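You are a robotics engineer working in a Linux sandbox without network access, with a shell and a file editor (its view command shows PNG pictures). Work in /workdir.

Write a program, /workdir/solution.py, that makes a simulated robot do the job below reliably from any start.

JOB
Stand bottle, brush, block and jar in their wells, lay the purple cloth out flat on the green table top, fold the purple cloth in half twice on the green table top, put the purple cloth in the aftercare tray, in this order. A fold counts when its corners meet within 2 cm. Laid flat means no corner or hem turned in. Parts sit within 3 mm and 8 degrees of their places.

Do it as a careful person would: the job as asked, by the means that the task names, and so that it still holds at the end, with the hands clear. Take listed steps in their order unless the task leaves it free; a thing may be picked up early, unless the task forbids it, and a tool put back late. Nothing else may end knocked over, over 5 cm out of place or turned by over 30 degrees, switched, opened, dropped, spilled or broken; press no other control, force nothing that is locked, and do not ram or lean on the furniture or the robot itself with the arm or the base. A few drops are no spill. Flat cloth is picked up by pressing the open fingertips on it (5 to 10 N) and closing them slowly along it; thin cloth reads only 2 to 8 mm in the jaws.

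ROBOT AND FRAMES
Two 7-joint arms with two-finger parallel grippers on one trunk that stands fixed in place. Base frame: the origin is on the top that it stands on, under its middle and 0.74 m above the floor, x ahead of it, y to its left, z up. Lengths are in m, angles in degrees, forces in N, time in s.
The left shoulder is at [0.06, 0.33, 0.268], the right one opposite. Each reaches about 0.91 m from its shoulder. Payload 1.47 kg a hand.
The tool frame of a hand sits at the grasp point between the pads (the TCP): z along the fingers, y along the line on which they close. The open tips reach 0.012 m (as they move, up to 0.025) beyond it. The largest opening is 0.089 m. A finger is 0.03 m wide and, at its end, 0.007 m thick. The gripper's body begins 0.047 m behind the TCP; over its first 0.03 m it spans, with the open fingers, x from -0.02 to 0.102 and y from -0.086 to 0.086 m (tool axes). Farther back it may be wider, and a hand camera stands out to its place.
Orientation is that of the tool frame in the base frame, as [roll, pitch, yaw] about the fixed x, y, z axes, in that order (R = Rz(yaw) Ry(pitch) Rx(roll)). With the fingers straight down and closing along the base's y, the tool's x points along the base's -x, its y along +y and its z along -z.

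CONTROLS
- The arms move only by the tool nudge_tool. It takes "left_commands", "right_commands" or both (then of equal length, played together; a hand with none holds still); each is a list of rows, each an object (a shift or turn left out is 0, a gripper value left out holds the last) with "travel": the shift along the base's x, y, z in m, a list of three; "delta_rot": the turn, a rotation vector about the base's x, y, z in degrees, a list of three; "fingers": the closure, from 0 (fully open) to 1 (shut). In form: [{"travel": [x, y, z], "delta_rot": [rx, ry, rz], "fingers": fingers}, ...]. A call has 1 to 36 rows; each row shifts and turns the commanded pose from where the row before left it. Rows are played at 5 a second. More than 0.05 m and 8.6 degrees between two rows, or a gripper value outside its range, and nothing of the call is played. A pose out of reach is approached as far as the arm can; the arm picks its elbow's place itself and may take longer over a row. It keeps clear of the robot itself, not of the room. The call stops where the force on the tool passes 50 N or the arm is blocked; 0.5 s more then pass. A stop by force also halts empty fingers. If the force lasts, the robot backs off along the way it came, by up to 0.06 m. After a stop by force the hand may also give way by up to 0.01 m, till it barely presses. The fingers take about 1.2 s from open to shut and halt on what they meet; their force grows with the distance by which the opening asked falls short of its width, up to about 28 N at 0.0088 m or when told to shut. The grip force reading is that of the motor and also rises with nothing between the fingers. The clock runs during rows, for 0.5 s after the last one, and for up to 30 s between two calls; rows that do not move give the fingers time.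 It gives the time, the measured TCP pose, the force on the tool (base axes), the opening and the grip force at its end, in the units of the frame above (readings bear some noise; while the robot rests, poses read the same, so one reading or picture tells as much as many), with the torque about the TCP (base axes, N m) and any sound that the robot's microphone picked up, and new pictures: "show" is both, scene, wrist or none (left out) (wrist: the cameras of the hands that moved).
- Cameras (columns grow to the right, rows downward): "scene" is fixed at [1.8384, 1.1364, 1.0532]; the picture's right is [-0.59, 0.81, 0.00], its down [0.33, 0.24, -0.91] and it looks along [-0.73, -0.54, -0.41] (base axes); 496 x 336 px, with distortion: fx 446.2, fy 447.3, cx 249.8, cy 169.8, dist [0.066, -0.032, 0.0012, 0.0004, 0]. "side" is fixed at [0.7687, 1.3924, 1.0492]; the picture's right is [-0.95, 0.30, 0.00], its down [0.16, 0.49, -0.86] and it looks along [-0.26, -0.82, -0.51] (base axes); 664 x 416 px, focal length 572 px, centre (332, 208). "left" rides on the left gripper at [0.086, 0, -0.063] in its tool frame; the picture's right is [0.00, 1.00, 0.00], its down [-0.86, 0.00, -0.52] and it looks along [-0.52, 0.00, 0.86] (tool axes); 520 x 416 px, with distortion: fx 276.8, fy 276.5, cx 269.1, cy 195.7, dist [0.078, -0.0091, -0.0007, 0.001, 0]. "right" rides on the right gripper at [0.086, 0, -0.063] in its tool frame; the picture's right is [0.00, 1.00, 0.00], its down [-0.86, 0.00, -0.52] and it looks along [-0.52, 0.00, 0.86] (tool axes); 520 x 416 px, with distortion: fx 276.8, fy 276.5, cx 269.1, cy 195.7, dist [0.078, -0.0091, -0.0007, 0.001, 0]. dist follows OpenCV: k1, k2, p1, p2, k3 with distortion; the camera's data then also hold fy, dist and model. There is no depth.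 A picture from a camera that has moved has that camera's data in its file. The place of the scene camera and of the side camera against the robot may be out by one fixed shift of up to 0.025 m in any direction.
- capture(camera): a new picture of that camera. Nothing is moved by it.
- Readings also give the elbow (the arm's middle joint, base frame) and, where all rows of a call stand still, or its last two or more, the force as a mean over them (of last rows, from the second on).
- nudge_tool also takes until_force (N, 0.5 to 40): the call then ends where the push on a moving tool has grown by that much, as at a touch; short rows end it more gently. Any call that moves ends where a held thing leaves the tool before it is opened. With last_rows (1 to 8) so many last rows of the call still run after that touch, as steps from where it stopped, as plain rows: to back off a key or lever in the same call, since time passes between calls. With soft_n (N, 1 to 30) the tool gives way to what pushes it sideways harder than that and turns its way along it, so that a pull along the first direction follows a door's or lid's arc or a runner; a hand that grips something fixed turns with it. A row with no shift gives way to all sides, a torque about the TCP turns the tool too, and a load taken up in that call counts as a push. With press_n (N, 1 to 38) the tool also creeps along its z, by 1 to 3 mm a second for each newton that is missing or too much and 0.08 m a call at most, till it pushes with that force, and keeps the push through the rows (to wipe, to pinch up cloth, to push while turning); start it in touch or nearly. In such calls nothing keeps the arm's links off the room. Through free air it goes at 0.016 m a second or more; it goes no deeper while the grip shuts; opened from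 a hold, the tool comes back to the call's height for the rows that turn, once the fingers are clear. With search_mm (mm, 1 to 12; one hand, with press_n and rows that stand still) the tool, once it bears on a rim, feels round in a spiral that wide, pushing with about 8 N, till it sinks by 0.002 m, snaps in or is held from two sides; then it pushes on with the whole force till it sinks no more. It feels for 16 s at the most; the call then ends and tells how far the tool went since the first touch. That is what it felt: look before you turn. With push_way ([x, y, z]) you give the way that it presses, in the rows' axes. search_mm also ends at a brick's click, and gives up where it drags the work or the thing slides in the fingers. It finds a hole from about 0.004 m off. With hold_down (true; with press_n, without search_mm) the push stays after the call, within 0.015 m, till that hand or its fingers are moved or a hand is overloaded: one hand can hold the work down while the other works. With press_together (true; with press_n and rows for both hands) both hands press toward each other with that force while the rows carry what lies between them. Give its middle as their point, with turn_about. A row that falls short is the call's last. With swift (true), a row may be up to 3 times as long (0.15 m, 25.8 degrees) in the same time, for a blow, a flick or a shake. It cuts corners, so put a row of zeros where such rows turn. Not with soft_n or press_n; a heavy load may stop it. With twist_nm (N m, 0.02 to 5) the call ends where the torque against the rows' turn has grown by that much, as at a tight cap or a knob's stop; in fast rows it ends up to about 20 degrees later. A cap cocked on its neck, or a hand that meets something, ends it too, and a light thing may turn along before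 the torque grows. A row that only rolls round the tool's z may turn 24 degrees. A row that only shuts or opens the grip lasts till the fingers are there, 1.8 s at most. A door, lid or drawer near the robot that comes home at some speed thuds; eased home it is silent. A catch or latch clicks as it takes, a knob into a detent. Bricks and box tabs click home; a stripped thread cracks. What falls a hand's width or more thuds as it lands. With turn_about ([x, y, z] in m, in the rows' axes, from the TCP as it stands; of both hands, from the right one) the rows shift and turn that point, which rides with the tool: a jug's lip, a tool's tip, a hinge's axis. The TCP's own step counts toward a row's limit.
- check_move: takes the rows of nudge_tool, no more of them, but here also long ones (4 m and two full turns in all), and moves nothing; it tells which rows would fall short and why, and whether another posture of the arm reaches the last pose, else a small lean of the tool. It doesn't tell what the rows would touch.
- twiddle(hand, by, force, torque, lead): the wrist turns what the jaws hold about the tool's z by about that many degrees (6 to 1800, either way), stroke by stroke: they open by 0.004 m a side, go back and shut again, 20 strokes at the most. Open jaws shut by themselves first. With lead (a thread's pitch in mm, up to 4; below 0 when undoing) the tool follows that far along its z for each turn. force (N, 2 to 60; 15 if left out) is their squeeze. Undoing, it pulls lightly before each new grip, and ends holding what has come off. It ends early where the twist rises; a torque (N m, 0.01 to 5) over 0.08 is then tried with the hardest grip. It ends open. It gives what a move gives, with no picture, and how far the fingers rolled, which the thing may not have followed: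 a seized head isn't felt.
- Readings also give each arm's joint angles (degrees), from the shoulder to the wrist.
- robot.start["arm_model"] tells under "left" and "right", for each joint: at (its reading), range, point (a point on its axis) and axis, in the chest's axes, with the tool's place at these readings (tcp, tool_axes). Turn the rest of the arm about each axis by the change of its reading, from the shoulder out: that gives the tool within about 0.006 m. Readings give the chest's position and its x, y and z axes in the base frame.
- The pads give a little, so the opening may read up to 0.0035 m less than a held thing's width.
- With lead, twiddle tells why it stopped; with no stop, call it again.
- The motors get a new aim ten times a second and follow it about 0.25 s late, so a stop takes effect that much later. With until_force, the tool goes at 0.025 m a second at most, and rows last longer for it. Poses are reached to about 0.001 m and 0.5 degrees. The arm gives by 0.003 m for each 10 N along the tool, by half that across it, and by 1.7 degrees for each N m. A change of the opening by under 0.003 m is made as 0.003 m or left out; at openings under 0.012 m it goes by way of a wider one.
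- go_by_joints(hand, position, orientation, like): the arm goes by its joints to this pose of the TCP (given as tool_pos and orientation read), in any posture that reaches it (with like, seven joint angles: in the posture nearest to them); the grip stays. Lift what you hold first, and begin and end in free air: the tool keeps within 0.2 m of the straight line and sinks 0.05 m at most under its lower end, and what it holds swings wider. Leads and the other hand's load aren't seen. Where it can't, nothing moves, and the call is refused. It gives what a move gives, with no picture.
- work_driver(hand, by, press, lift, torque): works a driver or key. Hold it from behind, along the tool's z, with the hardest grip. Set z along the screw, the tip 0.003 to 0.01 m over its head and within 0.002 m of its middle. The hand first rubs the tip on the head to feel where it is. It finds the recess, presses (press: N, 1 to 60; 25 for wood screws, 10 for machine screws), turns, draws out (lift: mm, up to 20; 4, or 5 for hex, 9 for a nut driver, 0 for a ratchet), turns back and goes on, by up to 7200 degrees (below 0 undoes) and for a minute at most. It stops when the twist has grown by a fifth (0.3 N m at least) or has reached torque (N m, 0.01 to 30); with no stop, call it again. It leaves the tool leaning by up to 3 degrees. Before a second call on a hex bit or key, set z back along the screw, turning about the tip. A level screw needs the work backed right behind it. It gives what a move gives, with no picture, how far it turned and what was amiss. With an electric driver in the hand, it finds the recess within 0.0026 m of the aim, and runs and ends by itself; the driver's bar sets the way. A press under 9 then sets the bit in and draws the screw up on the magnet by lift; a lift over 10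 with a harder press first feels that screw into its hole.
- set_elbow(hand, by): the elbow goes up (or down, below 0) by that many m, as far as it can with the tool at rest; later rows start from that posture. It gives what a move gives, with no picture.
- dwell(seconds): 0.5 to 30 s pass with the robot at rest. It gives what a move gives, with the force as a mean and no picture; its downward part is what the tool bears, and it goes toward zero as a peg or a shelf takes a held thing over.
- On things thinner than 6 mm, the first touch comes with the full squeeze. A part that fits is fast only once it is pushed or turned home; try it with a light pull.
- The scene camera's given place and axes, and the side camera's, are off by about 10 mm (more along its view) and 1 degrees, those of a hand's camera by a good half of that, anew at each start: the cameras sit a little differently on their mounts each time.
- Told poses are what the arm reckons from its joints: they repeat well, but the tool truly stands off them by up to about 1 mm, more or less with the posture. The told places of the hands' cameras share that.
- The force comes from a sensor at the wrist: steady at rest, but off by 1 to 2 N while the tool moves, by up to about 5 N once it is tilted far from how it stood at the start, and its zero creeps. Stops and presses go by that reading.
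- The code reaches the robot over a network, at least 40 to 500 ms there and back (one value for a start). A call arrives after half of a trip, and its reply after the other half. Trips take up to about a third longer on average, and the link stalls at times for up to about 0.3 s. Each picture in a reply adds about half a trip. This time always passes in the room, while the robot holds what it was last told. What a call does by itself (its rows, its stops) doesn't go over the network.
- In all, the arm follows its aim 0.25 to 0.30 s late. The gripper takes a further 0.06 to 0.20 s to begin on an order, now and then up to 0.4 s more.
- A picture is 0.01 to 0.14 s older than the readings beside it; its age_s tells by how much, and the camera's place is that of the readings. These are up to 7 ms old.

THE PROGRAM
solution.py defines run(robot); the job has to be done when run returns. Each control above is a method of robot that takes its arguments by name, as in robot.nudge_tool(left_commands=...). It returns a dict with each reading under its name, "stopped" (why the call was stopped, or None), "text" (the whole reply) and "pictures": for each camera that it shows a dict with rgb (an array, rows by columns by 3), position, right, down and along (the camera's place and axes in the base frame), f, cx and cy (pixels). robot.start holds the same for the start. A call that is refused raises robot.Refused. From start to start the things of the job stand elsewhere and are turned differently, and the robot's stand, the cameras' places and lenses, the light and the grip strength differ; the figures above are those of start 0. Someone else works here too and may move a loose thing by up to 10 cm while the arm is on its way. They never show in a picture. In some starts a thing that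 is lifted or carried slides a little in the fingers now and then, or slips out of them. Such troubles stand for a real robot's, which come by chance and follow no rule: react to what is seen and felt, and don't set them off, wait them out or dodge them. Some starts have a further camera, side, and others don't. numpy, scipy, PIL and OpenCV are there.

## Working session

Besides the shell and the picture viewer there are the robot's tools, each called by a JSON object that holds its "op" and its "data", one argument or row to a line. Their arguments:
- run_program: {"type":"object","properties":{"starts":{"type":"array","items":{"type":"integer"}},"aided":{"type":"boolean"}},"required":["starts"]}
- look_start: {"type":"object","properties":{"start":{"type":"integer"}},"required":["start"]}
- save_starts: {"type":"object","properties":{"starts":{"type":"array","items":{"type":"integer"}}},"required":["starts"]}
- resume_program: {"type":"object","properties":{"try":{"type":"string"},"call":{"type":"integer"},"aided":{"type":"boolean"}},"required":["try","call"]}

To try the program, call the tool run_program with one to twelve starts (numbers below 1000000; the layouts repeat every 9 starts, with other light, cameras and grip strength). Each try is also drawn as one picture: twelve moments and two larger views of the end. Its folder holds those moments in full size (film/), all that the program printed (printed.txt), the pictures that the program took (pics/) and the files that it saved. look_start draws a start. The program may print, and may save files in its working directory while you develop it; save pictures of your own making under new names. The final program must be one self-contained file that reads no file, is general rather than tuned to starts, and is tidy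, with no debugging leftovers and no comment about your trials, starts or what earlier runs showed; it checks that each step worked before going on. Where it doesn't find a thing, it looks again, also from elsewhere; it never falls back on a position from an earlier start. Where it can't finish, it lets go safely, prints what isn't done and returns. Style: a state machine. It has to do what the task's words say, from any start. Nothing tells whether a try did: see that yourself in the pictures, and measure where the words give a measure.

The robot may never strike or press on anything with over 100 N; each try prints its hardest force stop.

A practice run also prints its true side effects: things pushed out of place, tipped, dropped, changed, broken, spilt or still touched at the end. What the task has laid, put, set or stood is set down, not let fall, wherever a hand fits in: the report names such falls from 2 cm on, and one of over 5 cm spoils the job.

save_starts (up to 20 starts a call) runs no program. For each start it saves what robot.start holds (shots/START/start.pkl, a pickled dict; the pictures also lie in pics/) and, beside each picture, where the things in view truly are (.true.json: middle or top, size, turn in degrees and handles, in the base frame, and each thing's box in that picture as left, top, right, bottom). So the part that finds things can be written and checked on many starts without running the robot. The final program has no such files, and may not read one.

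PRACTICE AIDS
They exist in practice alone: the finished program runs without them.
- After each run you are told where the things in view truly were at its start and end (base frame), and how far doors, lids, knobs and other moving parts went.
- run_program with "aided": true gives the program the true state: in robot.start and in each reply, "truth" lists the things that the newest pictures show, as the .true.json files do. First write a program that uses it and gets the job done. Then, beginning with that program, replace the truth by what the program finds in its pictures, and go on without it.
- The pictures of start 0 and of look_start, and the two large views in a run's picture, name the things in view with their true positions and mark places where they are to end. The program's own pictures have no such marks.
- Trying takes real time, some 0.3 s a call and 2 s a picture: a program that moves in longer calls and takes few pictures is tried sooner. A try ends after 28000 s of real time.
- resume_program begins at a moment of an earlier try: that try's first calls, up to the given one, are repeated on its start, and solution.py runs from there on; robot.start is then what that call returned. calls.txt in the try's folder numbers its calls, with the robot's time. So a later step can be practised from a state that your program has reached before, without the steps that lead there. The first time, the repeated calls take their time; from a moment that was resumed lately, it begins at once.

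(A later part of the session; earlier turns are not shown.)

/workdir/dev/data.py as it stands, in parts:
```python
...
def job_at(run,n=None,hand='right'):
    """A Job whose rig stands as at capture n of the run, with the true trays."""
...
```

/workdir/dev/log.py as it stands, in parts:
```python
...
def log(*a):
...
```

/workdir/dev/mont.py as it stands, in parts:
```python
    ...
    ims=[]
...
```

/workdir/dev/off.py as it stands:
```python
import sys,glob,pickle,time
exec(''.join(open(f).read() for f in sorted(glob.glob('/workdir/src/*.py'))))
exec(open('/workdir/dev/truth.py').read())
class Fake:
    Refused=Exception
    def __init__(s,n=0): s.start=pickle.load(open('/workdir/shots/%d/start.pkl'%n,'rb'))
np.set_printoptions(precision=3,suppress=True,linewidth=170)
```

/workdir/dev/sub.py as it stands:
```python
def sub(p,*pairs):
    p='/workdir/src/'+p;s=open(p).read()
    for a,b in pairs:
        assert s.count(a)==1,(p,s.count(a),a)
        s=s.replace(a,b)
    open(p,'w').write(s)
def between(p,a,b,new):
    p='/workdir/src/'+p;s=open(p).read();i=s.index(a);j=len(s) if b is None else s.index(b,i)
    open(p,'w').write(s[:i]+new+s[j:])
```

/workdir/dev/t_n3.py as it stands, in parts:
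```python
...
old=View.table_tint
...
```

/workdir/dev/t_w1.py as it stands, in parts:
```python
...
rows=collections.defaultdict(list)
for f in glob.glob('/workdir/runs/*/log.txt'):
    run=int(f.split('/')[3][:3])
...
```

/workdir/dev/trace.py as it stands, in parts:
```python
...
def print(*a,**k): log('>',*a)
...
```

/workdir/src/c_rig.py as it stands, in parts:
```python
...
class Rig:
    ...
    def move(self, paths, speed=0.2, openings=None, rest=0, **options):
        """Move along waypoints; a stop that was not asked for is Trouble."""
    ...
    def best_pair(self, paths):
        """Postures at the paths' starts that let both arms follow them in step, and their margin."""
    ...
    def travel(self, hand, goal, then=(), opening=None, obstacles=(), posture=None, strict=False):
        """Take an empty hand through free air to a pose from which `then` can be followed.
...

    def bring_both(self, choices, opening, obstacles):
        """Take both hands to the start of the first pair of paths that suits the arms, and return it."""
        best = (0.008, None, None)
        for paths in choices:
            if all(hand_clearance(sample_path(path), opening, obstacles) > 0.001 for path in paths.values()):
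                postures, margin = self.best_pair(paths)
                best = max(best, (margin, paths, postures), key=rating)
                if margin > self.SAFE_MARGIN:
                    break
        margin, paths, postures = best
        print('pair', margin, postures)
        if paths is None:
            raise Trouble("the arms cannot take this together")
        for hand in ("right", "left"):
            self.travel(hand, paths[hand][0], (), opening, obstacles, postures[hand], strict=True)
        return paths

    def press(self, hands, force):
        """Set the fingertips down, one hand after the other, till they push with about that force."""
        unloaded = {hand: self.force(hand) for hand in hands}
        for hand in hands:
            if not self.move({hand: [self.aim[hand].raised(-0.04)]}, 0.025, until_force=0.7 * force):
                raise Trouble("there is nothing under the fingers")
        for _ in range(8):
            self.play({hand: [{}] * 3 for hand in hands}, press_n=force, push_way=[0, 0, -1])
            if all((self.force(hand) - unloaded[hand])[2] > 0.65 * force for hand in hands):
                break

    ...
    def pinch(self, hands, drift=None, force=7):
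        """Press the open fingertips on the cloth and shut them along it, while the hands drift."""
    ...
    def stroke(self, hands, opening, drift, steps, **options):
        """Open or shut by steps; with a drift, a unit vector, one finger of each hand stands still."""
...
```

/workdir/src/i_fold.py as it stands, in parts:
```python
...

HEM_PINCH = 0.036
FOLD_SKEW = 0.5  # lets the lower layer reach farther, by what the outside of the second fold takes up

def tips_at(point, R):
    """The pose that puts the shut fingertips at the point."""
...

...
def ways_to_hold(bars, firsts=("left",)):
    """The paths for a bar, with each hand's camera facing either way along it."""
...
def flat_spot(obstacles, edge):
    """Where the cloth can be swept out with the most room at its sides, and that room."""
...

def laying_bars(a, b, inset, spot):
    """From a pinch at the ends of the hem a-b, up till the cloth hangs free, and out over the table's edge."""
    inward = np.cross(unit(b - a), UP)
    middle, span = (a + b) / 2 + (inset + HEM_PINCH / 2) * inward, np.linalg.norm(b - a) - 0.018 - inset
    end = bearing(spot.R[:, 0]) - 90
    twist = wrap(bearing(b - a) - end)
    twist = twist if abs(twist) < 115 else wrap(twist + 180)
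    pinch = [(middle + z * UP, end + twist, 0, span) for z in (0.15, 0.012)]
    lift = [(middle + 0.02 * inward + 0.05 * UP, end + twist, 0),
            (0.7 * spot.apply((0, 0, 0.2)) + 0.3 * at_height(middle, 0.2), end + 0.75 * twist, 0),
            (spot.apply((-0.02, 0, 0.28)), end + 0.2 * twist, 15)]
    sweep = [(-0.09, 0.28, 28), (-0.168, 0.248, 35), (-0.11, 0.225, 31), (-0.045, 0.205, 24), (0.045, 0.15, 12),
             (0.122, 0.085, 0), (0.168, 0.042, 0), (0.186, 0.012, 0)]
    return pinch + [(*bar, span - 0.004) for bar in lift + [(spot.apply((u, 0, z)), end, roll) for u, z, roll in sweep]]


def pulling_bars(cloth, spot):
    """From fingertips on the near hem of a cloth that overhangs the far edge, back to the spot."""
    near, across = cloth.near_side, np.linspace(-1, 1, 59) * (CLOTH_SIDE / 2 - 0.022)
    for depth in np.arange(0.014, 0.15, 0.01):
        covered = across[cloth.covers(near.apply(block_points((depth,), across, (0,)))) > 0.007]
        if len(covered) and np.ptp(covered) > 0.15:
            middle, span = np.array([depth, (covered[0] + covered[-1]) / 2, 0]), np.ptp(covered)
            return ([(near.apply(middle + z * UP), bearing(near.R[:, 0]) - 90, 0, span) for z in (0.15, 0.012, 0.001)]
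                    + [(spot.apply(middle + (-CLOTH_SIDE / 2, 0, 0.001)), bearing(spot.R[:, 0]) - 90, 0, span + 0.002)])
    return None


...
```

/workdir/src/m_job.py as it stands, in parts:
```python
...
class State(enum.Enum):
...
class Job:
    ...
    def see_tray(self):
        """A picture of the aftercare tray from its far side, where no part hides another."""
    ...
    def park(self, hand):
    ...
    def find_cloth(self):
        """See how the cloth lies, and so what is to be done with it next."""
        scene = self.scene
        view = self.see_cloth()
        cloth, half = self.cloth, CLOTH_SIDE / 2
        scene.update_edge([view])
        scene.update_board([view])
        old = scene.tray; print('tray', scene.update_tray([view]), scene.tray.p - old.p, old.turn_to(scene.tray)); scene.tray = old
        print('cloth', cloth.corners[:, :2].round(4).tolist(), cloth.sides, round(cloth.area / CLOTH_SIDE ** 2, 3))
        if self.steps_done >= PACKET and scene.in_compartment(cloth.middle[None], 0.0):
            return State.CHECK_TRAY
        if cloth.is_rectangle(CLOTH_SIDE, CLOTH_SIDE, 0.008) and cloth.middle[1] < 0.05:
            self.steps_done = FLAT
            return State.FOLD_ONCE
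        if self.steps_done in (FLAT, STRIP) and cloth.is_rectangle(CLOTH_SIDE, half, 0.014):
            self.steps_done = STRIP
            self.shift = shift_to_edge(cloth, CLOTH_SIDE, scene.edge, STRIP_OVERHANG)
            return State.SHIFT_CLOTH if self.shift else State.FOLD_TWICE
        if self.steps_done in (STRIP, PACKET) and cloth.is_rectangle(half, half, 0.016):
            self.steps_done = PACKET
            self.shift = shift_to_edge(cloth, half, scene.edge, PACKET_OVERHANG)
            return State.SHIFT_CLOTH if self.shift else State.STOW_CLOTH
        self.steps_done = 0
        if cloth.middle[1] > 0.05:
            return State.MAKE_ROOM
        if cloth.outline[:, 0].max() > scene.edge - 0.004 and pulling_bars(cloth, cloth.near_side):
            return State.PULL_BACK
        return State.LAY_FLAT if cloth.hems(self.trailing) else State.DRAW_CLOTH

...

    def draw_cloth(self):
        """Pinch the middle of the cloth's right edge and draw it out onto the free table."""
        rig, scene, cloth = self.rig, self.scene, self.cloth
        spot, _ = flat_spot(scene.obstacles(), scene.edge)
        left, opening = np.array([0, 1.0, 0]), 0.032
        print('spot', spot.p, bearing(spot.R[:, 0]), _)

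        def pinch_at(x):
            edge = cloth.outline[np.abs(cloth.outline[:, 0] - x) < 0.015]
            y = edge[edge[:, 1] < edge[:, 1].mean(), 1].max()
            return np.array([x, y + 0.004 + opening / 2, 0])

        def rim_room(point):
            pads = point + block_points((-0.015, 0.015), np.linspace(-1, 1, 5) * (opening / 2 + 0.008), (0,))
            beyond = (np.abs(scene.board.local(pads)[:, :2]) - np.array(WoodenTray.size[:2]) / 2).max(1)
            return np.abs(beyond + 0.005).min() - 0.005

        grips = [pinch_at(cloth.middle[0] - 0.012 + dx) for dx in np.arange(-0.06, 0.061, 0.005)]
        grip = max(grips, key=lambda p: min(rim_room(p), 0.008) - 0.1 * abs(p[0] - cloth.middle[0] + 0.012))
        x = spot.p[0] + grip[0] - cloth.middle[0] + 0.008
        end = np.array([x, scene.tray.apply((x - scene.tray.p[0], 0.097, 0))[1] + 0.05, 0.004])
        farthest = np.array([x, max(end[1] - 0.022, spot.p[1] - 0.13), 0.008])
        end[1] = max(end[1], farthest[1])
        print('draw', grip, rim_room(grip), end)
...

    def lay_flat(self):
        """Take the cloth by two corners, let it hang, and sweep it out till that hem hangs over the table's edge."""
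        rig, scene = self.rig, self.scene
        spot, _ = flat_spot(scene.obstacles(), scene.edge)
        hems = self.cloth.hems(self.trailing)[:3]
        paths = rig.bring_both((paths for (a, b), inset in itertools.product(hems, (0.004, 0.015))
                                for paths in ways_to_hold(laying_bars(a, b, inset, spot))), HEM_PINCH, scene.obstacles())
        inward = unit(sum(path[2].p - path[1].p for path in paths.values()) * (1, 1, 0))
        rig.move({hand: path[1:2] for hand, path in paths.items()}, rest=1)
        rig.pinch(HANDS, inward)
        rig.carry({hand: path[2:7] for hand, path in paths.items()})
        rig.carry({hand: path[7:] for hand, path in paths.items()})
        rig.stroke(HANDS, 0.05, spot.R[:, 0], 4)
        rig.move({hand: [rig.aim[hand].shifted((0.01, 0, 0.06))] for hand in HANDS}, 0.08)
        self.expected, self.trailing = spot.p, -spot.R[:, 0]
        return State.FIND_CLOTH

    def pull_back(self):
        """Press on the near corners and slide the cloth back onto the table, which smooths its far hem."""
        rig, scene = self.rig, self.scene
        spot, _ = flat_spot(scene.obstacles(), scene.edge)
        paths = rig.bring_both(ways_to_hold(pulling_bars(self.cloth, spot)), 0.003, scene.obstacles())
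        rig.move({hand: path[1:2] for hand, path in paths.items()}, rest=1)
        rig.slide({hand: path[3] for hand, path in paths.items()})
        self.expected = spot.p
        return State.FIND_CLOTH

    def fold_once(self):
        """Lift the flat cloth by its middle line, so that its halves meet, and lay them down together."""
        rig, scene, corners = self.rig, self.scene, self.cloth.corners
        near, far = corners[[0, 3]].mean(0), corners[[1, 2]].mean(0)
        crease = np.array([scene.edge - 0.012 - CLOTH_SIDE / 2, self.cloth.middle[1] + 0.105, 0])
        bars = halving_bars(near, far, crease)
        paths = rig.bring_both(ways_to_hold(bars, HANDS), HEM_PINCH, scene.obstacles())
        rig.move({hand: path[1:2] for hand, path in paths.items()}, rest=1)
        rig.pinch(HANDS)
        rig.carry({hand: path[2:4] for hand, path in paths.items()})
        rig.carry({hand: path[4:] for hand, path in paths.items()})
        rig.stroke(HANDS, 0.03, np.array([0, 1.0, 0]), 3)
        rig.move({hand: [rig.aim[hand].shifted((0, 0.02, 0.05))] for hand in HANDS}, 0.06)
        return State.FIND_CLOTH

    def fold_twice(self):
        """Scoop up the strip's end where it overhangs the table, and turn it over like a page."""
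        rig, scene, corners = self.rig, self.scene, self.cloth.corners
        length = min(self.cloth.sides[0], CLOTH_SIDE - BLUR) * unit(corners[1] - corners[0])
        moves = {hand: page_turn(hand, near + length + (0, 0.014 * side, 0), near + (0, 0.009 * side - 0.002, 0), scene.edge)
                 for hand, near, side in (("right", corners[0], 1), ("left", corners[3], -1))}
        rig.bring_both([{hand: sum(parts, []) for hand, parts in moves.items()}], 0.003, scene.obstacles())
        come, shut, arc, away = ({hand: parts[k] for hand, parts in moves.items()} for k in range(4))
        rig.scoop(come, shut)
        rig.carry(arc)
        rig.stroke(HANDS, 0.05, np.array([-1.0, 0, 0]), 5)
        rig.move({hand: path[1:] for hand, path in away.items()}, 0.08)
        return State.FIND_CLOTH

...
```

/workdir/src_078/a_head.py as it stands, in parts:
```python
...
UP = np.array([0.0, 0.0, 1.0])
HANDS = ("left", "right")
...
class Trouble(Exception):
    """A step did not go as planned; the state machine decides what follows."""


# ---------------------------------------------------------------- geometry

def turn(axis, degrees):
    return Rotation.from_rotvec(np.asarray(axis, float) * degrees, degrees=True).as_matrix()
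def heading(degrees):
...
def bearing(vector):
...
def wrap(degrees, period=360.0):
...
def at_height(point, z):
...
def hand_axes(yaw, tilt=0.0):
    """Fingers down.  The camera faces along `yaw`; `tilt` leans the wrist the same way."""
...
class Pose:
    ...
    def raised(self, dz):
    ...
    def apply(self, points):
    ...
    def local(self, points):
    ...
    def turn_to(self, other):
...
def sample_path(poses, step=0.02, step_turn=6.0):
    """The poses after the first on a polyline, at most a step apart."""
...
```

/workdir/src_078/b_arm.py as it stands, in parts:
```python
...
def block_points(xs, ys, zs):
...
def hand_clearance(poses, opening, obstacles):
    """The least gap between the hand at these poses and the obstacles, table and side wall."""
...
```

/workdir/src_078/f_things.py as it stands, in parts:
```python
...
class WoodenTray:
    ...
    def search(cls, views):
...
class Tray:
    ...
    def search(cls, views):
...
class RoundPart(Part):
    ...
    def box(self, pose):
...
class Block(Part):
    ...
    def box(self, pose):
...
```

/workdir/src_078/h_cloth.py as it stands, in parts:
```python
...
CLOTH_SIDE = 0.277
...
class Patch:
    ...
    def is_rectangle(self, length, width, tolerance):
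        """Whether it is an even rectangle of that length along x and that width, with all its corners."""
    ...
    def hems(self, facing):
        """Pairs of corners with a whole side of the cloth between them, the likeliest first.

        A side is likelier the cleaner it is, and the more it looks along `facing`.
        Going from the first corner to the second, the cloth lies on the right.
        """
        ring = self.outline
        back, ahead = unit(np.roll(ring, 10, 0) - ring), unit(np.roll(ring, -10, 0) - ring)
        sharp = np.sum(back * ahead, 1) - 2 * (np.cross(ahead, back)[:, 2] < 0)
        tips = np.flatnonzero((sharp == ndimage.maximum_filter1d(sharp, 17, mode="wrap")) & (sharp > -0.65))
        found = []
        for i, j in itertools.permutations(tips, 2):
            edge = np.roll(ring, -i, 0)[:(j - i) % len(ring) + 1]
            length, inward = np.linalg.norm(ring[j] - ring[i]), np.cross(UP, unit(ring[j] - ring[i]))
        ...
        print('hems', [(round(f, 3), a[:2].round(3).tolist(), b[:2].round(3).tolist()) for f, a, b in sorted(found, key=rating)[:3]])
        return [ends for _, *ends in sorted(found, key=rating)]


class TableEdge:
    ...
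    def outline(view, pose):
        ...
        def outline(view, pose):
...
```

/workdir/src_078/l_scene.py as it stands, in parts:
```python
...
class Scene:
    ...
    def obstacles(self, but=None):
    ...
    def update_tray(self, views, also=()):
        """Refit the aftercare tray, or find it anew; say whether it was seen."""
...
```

View /workdir/tmp/m.png

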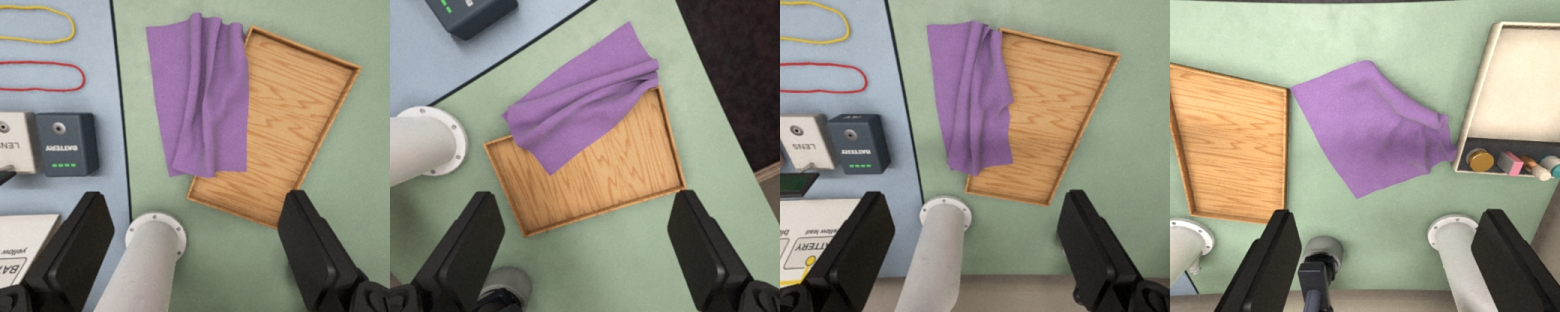

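```bash
cd /workdir && cat > tmp/e.py <<'E'
exec(open('/workdir/dev/sub.py').read())
sub('i_fold.py',
('def laying_bars(a, b, inset, spot):\n    """From a pinch at the ends of the hem a-b, up till the cloth hangs free, and out over the table\'s edge."""',
 'def laying_bars(a, b, inset, turned_over, spot):\n    """From a pinch at the ends of the hem a-b, up till the cloth hangs free, and out over the table\'s edge."""'),
('''    twist = wrap(bearing(b - a) - end)
    twist = twist if abs(twist) < 115 else wrap(twist + 180)
''','''    twist = wrap(bearing(b - a) - end + 180 * turned_over)
'''))
E
python3 tmp/e.py; cat > tmp/z.py <<'E'
exec(open('/workdir/dev/data.py').read())
j=job_at('081_start78',121);rig,scene=j.rig,j.scene
spot,_=flat_spot(scene.obstacles(),scene.edge)
def feas(a,b,over):
    best=-1
    for inset in (0.004,0.015):
      for paths in ways_to_hold(laying_bars(a,b,inset,over,spot)):
        if all(hand_clearance(sample_path(p),HEM_PINCH,scene.obstacles())>0.001 for p in paths.values()):
            best=max(best,rig.best_pair(paths)[1])
            if best>0.02: return best
      if best>-1: break
    return best
a,b=j.cloth.hems(j.trailing)[0]
print(feas(a,b,0),feas(a,b,1))
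t=time.time()
for x in (0.28,0.33,0.39):
  for y in (-0.1,-0.04):
    out=[]
    for ang in (-30,-15,0,15,30):
        m=np.array([x,y,0]);a,b=m-0.137*heading(ang),m+0.137*heading(ang)
        out.append('%4.0f/%4.0f'%(1e3*max(feas(a,b,0),-.099),1e3*max(-.099,feas(a,b,1))))
    print(x,y,' | '.join(out),round(time.time()-t))
c=np.array([[0.249,-0.267,0],[0.523,-0.273,0],[0.529,0.001,0],[0.258,0,0]])
for i in range(4): print('side',i,feas(c[(i+1)%4],c[i],0),feas(c[(i+1)%4],c[i],1))
E
python3 tmp/z.py
```

```text
hems [(np.float64(0.013), [0.162, -0.104], [0.417, 0.009]), (np.float64(0.065), [0.295, -0.315], [0.162, -0.104]), (np.float64(0.068), [0.264, -0.311], [0.162, -0.104])]
0.027233395223427034 -0.011613120465643945
0.28 -0.1   35/ -17 |   30/ -24 |   37/ -21 |   30/ -13 |    9/ -10 14
0.28 -0.04   39/ -11 |   38/ -13 |   38/ -14 |   35/ -13 |  -99/ -99 24
0.33 -0.1   34/ -12 |   31/ -14 |   37/ -13 |   35/ -11 |   18/  -7 36
0.33 -0.04   32/  -4 |   38/  -6 |   38/  -8 |   38/  -4 |   23/   0 48
0.39 -0.1   39/  -3 |   39/  -5 |   39/ -11 |   38/  -2 |   29/   2 59
0.39 -0.04   38/   4 |   38/  -3 |   38/  -2 |   36/   2 |   32/   9 70
side 0 -1 0.030403001407818986
side 1 0.035905047540495116 -1
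side 2 0.036106050893131236 0.00500141707672902
side 3 -0.030183214879163513 -0.009573760663002844
```

```bash
cd /workdir && python3 - <<'E'
import glob,re,ast,numpy as np
R=[]
for f in sorted(glob.glob('runs/0[6-8]*/log.txt')):
    if int(f[5:8])<68: continue
    first=True
    for l in open(f):
        if l.startswith('> TRUE cloth'):
            C=np.array(ast.literal_eval(l[13:l.index(' dist')]))
            if C[:,2].min()<-25:
                z=np.sort(C[:,2]);R.append((f[5:16],first,z[0],z[1],z[2],z[3]));first=False
a=np.array([r[2:] for r in R if r[1]]);b=np.array([r[2:] for r in R if not r[1]])
print(len(a),'first',np.percentile(a[:,0],[0,10,50,90,100]),np.percentile(a[:,1],[0,10,50,90,100]),'top',np.sort(a[:,3])[::-1][:14])
print(len(b),'later',np.percentile(b[:,0],[0,10,50,90,100]))
print([r for r in R if r[1] and r[5]>5])
E
diff <(cut -c1-60 runs/081_start80/calls.txt | sed -n 86,96p) <(cut -c1-60 runs/084_start80/calls.txt | sed -n 86,96p)
```

```text
5,11c5,11
< 90 217.1 s go_by_joints
< 91 219.0 s go_by_joints
< 92 220.1 s nudge_tool
< 93 222.0 s nudge_tool
< 94 222.2 s capture
< 95 224.5 s nudge_tool
< 96 224.7 s capture
---
> 90 216.9 s go_by_joints
> 91 218.8 s go_by_joints
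> 92 219.9 s nudge_tool
> 93 221.8 s nudge_tool
> 94 222.0 s capture
> 95 224.3 s nudge_tool
> 96 224.5 s captureTraceback (most recent call last):
  File "<stdin>", line 8, in <module>
ValueError: substring not found
```

```bash
cd /workdir && cat > dev/oh.py <<'E'
# oh.py FIRST_RUN : overhang after LAY_FLAT, and how high the trailing corners stand
import glob,re,ast,sys,numpy as np
R=[]
for f in sorted(glob.glob('runs/*/log.txt')):
    if int(f[5:8])<int(sys.argv[1]): continue
    first=True
    for l in open(f):
        if l.startswith('> TRUE cloth') and ' dist' in l:
            C=np.array(ast.literal_eval(l[13:l.index(' dist')]))
            if C[:,2].min()<-25:
                z=np.sort(C[:,2]);R.append((f[5:16],first,*map(int,z)));first=False
a=np.array([r[2:] for r in R if r[1]]);b=np.array([r[2:] for r in R if not r[1]]+[[0]*4])
print(len(a),'first',np.percentile(a[:,0],[0,10,50,90,100]),np.percentile(a[:,1],[0,10,50,90,100]),'top',np.sort(a[:,3])[::-1][:14])
print(len(b),'later',np.percentile(b[:,0],[0,10,50,90,100]))
print([r for r in R if r[1] and r[5]>5])
E
python3 dev/oh.py 68
```

```text
42 first [-739.  -80.  -68.  -52.  -30.] [-739.   -69.   -64.5  -43.1    1. ] top [16  9  8  8  5  5  5  5  5  4  4  4  4  4]
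16 later [-81.  -79.  -58.5 -41.    0. ]
[('071_start37', True, -30, 1, 4, 8), ('071_start42', True, -31, 1, 1, 8), ('071_start44', True, -52, -51, 2, 9), ('081_start80', True, -67, -66, 4, 16)]
```

```bash
cd /workdir && python3 - <<'E'
import glob,re
out={}
for f in sorted(glob.glob('runs/*/log.txt')):
    if int(f[5:8])<62: continue
    L=open(f).read().split('\n');s=int(re.search(r'start(\d+)',f)[1])
    for i,l in enumerate(L):
        if l.startswith('> draw'):
            p=[m for m in L[i:i+16] if m.startswith('> pinched')]
            g=re.findall(r'-?\d+\.\d+',l)
            if p: out.setdefault(s%9,[]).append('%.0f,%.0f r%.0f w%.1f'%(float(g[0])*1e3,float(g[1])*1e3,float(g[2])*1e3,float(p[0][11:-1])*1e3))
for k in sorted(out): print(k,' | '.join(out[k]))
E
sed -n '/STATE DRAW_CLOTH/,/STATE LET_GO/p' runs/081_start78/log.txt | head -14 | cut -c1-190; grep -n "class WoodenTray" -A14 src/f_things.py
```

```text
0 329,167 r36 w2.5 | 331,165 r36 w2.0 | 328,166 r36 w2.0 | 332,165 r36 w2.4 | 331,165 r35 w2.4
1 332,163 r49 w2.0 | 331,162 r54 w2.0 | 330,164 r50 w2.0 | 332,163 r49 w2.2 | 332,163 r50 w2.3
2 325,169 r30 w2.8 | 330,165 r32 w2.0 | 327,165 r32 w2.4 | 327,165 r32 w2.9
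3 329,164 r7 w2.0 | 333,163 r6 w2.4 | 333,164 r6 w2.7 | 333,163 r6 w2.5 | 334,164 r7 w2.1
4 327,165 r43 w2.2 | 328,165 r43 w2.4 | 330,164 r43 w1.9 | 328,165 r43 w2.2 | 328,165 r43 w2.0
5 331,164 r13 w2.0 | 331,164 r14 w2.5 | 330,164 r13 w1.9 | 322,165 r14 w2.4 | 332,164 r13 w2.0
6 302,201 r8 w1.9 | 303,200 r8 w1.9 | 303,200 r8 w2.4 | 298,199 r9 w2.4 | 300,199 r8 w0.4 | 267,210 r8 w2.7
7 326,164 r24 w2.4 | 327,164 r24 w2.4 | 327,164 r24 w2.0 | 331,165 r24 w2.3 | 320,166 r22 w2.3
8 326,178 r33 w2.0 | 328,179 r35 w2.3 | 329,177 r34 w2.0 | 327,177 r34 w1.9 | 328,178 r34 w1.6
STATE DRAW_CLOTH 238.2 n 99
> spot [ 0.3742 -0.142   0.    ] -4.0 0.021033357576818956
> draw [0.3004 0.1994 0.    ] 0.0075713850130009 [ 0.3502 -0.2529  0.004 ]
  #100 242s go_by  l p[0.5309, 0.1194, 0.4157] F[2.8, 1.8, 1.9] w0.0884 q[28, -22, 8, 137, 75, -8, -16]  
  #101 244s go_by  l p[0.3001, 0.1997, 0.1697] F[-0.2, -0.1, 0.0] w0.0884 q[42, -38, -13, 159, -9, 58, 37]  
  #102 246s nudge  l p[0.3006, 0.1996, 0.0613] F[0.4, 0.0, 0.3] w0.0316 q[42, -19, -16, 168, -10, 31, 35]  
  #103 248s nudge {'until_force': 4.8999999999999995} l p[0.3009, 0.1996, 0.0316] F[-0.3, 0.6, 2.7] w0.0316 q[42, -11, -16, 169, -8, 22, 33] STOP stopped in row 9 (left hand): the force on t
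  #104 249s nudge {'press_n': 7, 'push_way': [0, 0, -1]} l p[0.3012, 0.1984, 0.0313] F[-1.1, 0.9, 8.3] w0.0320 q[43, -11, -16, 168, -8, 22, 34]  
  #105 252s nudge {'press_n': 7, 'push_way': [0, 0, -1]} l p[0.3027, 0.2135, 0.0314] F[-0.5, -1.4, 7.1] w0.0008 q[40, -12, -18, 170, -9, 22, 32]  
  #106 253s nudge  l p[0.3011, 0.215, 0.0347] F[0.2, -0.1, 0.0] w0.0004 q[40, -14, -17, 170, -10, 24, 32]  
> pinched [0.0004]
> DRAW_CLOTH: the fingers have not caught the cloth
STATE LET_GO 252.6 n 106
STATE DRAW_CLOTH 257.7 n 110
17:class WoodenTray:
18-    size = (0.33, 0.2, 0.018)
19-    floor = 0.006
20-    body = np.vstack([rectangle(0.1647, 0.1, 0), rectangle(0.1652, 0.1005, 0.0163)])
21-    skin = Skin.of((frame_points(0.155, 0.09, 0.012), UP, WOOD), (frame_points(0.08, 0.04, floor), UP, WOOD),
22-                   (frame_points(0.178, 0.113, floor), UP, TABLE))
23-
24-    @classmethod
25-    def outline(cls, view, pose):
26-        return visible_samples(view, pose, rim_of(view, pose, cls.body), (1, 0, -1), PURPLE)
27-
28-    @classmethod
29-    def search(cls, views):
30-        around = block_points((-0.04, 0, 0.04), (-0.04, 0, 0.04), (0,))
31-        spots = (blobs(views, WOOD, cls.floor, 1)[:, None] + around).reshape(-1, 3)
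```

```bash
cd /workdir && for f in runs/081_*/log.txt; do echo $f $(grep -B12 "STATE STOW_CLOTH" $f | grep "> tray" | tail -1 | cut -c3-90); done; grep -h "> tray" runs/081_*/log.txt | awk '{print $3}' | sort | uniq -c; cat dev/sub.py
```

```text
runs/081_start69/log.txt tray True [-0. 0.001 0. ] [0. 0. 0.1491]
runs/081_start70/log.txt tray True [0.0002 0.0007 0. ] [ 0. 0. -0.054]
runs/081_start71/log.txt tray True [0.0001 0.0004 0. ] [0. 0. 0.2196]
runs/081_start72/log.txt tray True [-0.0027 0.0024 0. ] [0. 0. 0.0665]
runs/081_start73/log.txt
runs/081_start74/log.txt tray True [0.0002 0.0008 0. ] [0. 0. 0.2085]
runs/081_start75/log.txt tray True [-0.0007 0.0016 0. ] [0. 0. 0.159]
runs/081_start76/log.txt tray True [-0.0003 0.0015 0. ] [0. 0. 0.0574]
runs/081_start77/log.txt tray True [0.0003 0.0017 0. ] [0. 0. 0.0892]
runs/081_start78/log.txt
runs/081_start79/log.txt
runs/081_start80/log.txt
     11 False
     79 True
def sub(p,*pairs):
    p='/workdir/src/'+p;s=open(p).read()
    for a,b in pairs:
        assert s.count(a)==1,(p,s.count(a),a)
        s=s.replace(a,b)
    open(p,'w').write(s)
def between(p,a,b,new):
    p='/workdir/src/'+p;s=open(p).read();i=s.index(a);j=len(s) if b is None else s.index(b,i)
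    open(p,'w').write(s[:i]+new+s[j:])
```

```bash
cd /workdir && cat > tmp/e.py <<'E'
exec(open('/workdir/dev/sub.py').read())
between('c_rig.py','    def bring_both(','    def press(','''    def choose_pair(self, choices, opening, obstacles):
        """The first pair of paths that suits the arms well, else the best that will do, and their postures."""
        best = (0.008, None, None)
        for paths in choices:
            if all(hand_clearance(sample_path(path), opening, obstacles) > 0.001 for path in paths.values()):
                postures, margin = self.best_pair(paths)
                best = max(best, (margin, paths, postures), key=rating)
                if margin > self.SAFE_MARGIN:
                    break
        print('pair', best[0])
        return best[1:]

    def bring_both(self, opening, obstacles, *plans):
        """Take both hands to the start of a pair of paths from the first plan that offers one, and return it."""
        for choices in plans:
            paths, postures = self.choose_pair(choices, opening, obstacles)
            if paths:
                for hand in ("right", "left"):
                    self.travel(hand, paths[hand][0], (), opening, obstacles, postures[hand], strict=True)
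                return paths
        raise OutOfReach("the arms cannot take this together")

''')
sub('a_head.py',('''the state machine decides what follows."""
''','''the state machine decides what follows."""


class OutOfReach(Trouble):
    """The hands cannot get at the thing as it lies."""
'''))
sub('h_cloth.py',
('''        """Pairs of corners with a whole side of the cloth between them, the likeliest first.

        A side is likelier the cleaner it is, and the more it looks along `facing`.
''','''        """Pairs of corners with a whole side of the cloth between them, as (flaw, corner, corner).

        The flaw is the smaller, the cleaner a side is and the more it looks along `facing`.
'''),
('return [ends for _, *ends in sorted(found, key=rating)]','return sorted(found, key=rating)[:3]'))
sub('i_fold.py',
('''def pulling_bars(''','''def laying_plans(hems, spot):
    """For each hem, the likeliest first, the ways to take it; turning the cloth over comes second."""
    options = [(flaw + 0.02 * turned_over, a, b, turned_over) for flaw, a, b in hems for turned_over in (False, True)]
    return [[paths for inset in (0.004, 0.015) for paths in ways_to_hold(laying_bars(a, b, inset, turned_over, spot))]
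            for _, a, b, turned_over in sorted(options, key=rating)]


def pulling_bars('''))
sub('m_job.py',
('''        hems = self.cloth.hems(self.trailing)[:3]
        paths = rig.bring_both((paths for (a, b), inset in itertools.product(hems, (0.004, 0.015))
                                for paths in ways_to_hold(laying_bars(a, b, inset, spot))), HEM_PINCH, scene.obstacles())
''','''        try:
            paths = rig.bring_both(HEM_PINCH, scene.obstacles(), *laying_plans(self.cloth.hems(self.trailing), spot))
        except OutOfReach:
            return State.DRAW_CLOTH
'''),
('rig.bring_both(ways_to_hold(pulling_bars(self.cloth, spot)), 0.003, scene.obstacles())','rig.bring_both(0.003, scene.obstacles(), ways_to_hold(pulling_bars(self.cloth, spot)))'),
('rig.bring_both(ways_to_hold(bars, HANDS), HEM_PINCH, scene.obstacles())','rig.bring_both(HEM_PINCH, scene.obstacles(), ways_to_hold(bars, HANDS))'),
('rig.bring_both([{hand: sum(parts, []) for hand, parts in moves.items()}], 0.003, scene.obstacles())','rig.bring_both(0.003, scene.obstacles(), [{hand: sum(parts, []) for hand, parts in moves.items()}])'),
('''        old = scene.tray; print('tray', scene.update_tray([view]), scene.tray.p - old.p, old.turn_to(scene.tray)); scene.tray = old
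''','''        if view.camera is self.rig.cameras["right"] and not scene.update_tray([view]):
            self.see_tray()
'''),
('''        if cloth.is_rectangle(CLOTH_SIDE, CLOTH_SIDE, 0.008) and cloth.middle[1] < 0.05:
''','''        play = 0.004 * np.clip(1 + self.visits[State.LAY_FLAT], 2, 4)
        if cloth.is_rectangle(CLOTH_SIDE, CLOTH_SIDE, play) and cloth.middle[1] < 0.05:
'''))
between('m_job.py','    def draw_cloth(','    def lay_flat(','''    def draw_cloth(self):
        """Pinch the middle of the cloth's right edge and draw it out onto the free table."""
        rig, scene = self.rig, self.scene
        spot, _ = flat_spot(scene.obstacles(), scene.edge)
        left = np.array([0, 1.0, 0])
        way = drawing_way(self.cloth, spot, scene)
        self.park("right")
        rig.travel("left", way[0], way[1:], EDGE_PINCH, scene.obstacles())
        rig.pinch(["left"], left)
        rig.move({"left": way[1:]}, 0.1, rest=2)
        rig.stroke(["left"], 0.032, -left, 5, press_n=3)
        rig.move({"left": [rig.aim["left"].raised(0.06)]}, 0.08)
        self.expected, self.trailing = spot.p, left
        return State.FIND_CLOTH

''')
sub('i_fold.py',('HEM_PINCH = 0.036\n','EDGE_PINCH, HEM_PINCH = 0.028, 0.036\n'),
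('''def laying_bars(''','''def drawing_way(cloth, spot, scene):
    """From a pinch near the middle of the cloth's right edge, off any rim, across the spot to the aftercare tray."""
    R, middle = hand_axes(180), cloth.middle[0] - 0.012
    others = [box for box in scene.obstacles() if box.pose is not scene.board]

    def pinch_at(x, inset):
        edge = cloth.outline[np.abs(cloth.outline[:, 0] - x) < 0.015]
        return np.array([x, edge[edge[:, 1] < edge[:, 1].mean(), 1].max() + inset + EDGE_PINCH / 2, 0])

    def room(point):
        pads = point + block_points((-0.015, 0.015), np.linspace(-1, 1, 5) * (EDGE_PINCH / 2 + 0.008), (0,))
        beyond = (np.abs(scene.board.local(pads)[:, :2]) - np.array(WoodenTray.size[:2]) / 2).max(1)
        return min(np.abs(beyond + 0.005).min() - 0.005, hand_clearance([tips_at(point, R)], EDGE_PINCH, others), 0.008)

    reach = min(0.06, 0.3 * np.ptp(cloth.outline[:, 0]))
    grips = [(dx, inset, pinch_at(middle + dx, inset))
             for dx in np.linspace(-reach, reach, 25) for inset in (0.008, 0.02, 0.035, 0.05, 0.07)]
    _, grip = max(((min(room(p), 2 * room(p)) - 0.1 * abs(dx) - 0.3 * inset, p) for dx, inset, p in grips), key=rating)
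    x = spot.p[0] + grip[0] - middle - 0.004
    end = np.array([x, scene.tray.apply((x - scene.tray.p[0], 0.097, 0))[1] + 0.05, 0.004])
    farthest = np.array([x, max(end[1] - 0.022, spot.p[1] - 0.13), 0.008])
    end[1] = max(end[1], farthest[1])
    print('draw', grip, room(grip), end)
    return [tips_at(p, R) for p in (grip + 0.035 * UP, grip + 0.05 * UP, at_height(0.4 * end + 0.6 * grip, 0.06),
                                    farthest + (0, 0.06, 0.032), farthest, end)]


def laying_bars('''))
E
python3 tmp/e.py; cat > tmp/z.py <<'E'
exec(open('/workdir/dev/data.py').read())
for run,n in [('081_start78',121),('081_start78',99),('081_start78',110)]+[('081_start%d'%s,None) for s in (69,70,71,72,74,75,76,77,80)]:
    if n is None: n=[int(f.split('/v')[-1][:3]) for f in sorted(glob.glob('runs/%s/v*left.pkl'%run))][-1]
    j=job_at(run,n);spot,_=flat_spot(j.scene.obstacles(),j.scene.edge);print(run,n,end=' ');t=time.time()
    w=drawing_way(j.cloth,spot,j.scene)
print(time.time()-t)
E
python3 tmp/z.py; grep -h "> draw" runs/081_start{69,70,71,72,74,75,76,77,80}/log.txt
```

```text
081_start78 121 draw [ 0.271 -0.256  0.   ] 0.008 [ 0.344 -0.252  0.004]
081_start78 99 draw [0.281 0.207 0.   ] 0.008 [ 0.334 -0.251  0.004]
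081_start78 110 draw [0.26  0.214 0.   ] 0.006381258716701804 [ 0.314 -0.25   0.004]
081_start69 112 draw [0.296 0.203 0.   ] 0.007970983109702116 [ 0.349 -0.25   0.004]
081_start70 92 draw [0.328 0.172 0.   ] 0.008 [ 0.383 -0.259  0.004]
081_start71 108 draw [0.328 0.183 0.   ] 0.008 [ 0.383 -0.26   0.004]
081_start72 94 draw [0.333 0.175 0.   ] 0.008 [ 0.374 -0.252  0.004]
081_start74 109 draw [0.32 0.16 0.  ] 0.008 [ 0.379 -0.24   0.004]
081_start75 106 draw [0.336 0.161 0.   ] 0.006050550124364459 [ 0.378 -0.238  0.004]
081_start76 89 draw [0.332 0.164 0.   ] 0.008 [ 0.384 -0.249  0.004]
081_start77 93 draw [0.332 0.159 0.   ] 0.008 [ 0.383 -0.236  0.004]
081_start80 106 draw [0.323 0.184 0.   ] 0.008 [ 0.384 -0.26   0.004]
0.10793924331665039
> draw [0.2981 0.1991 0.    ] 0.008832986474862532 [ 0.3452 -0.2495  0.004 ]
> draw [0.3204 0.1658 0.    ] 0.021814343520714673 [ 0.3795 -0.2591  0.004 ]
> draw [0.3273 0.1774 0.    ] 0.0341235357209074 [ 0.3795 -0.26    0.004 ]
> draw [0.3309 0.1653 0.    ] 0.03519240950992259 [ 0.3702 -0.2511  0.004 ]
> draw [0.3266 0.1652 0.    ] 0.03229890414775398 [ 0.3748 -0.2393  0.004 ]
> draw [0.3336 0.1635 0.    ] 0.006622975095327118 [ 0.3795 -0.2383  0.004 ]
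> draw [0.3279 0.1647 0.    ] 0.04286562531552522 [ 0.3795 -0.2497  0.004 ]
> draw [0.3318 0.1637 0.    ] 0.01340625823057879 [ 0.3795 -0.2366  0.004 ]
> draw [0.3278 0.1779 0.    ] 0.034045560669466374 [ 0.3795 -0.263   0.004 ]
```

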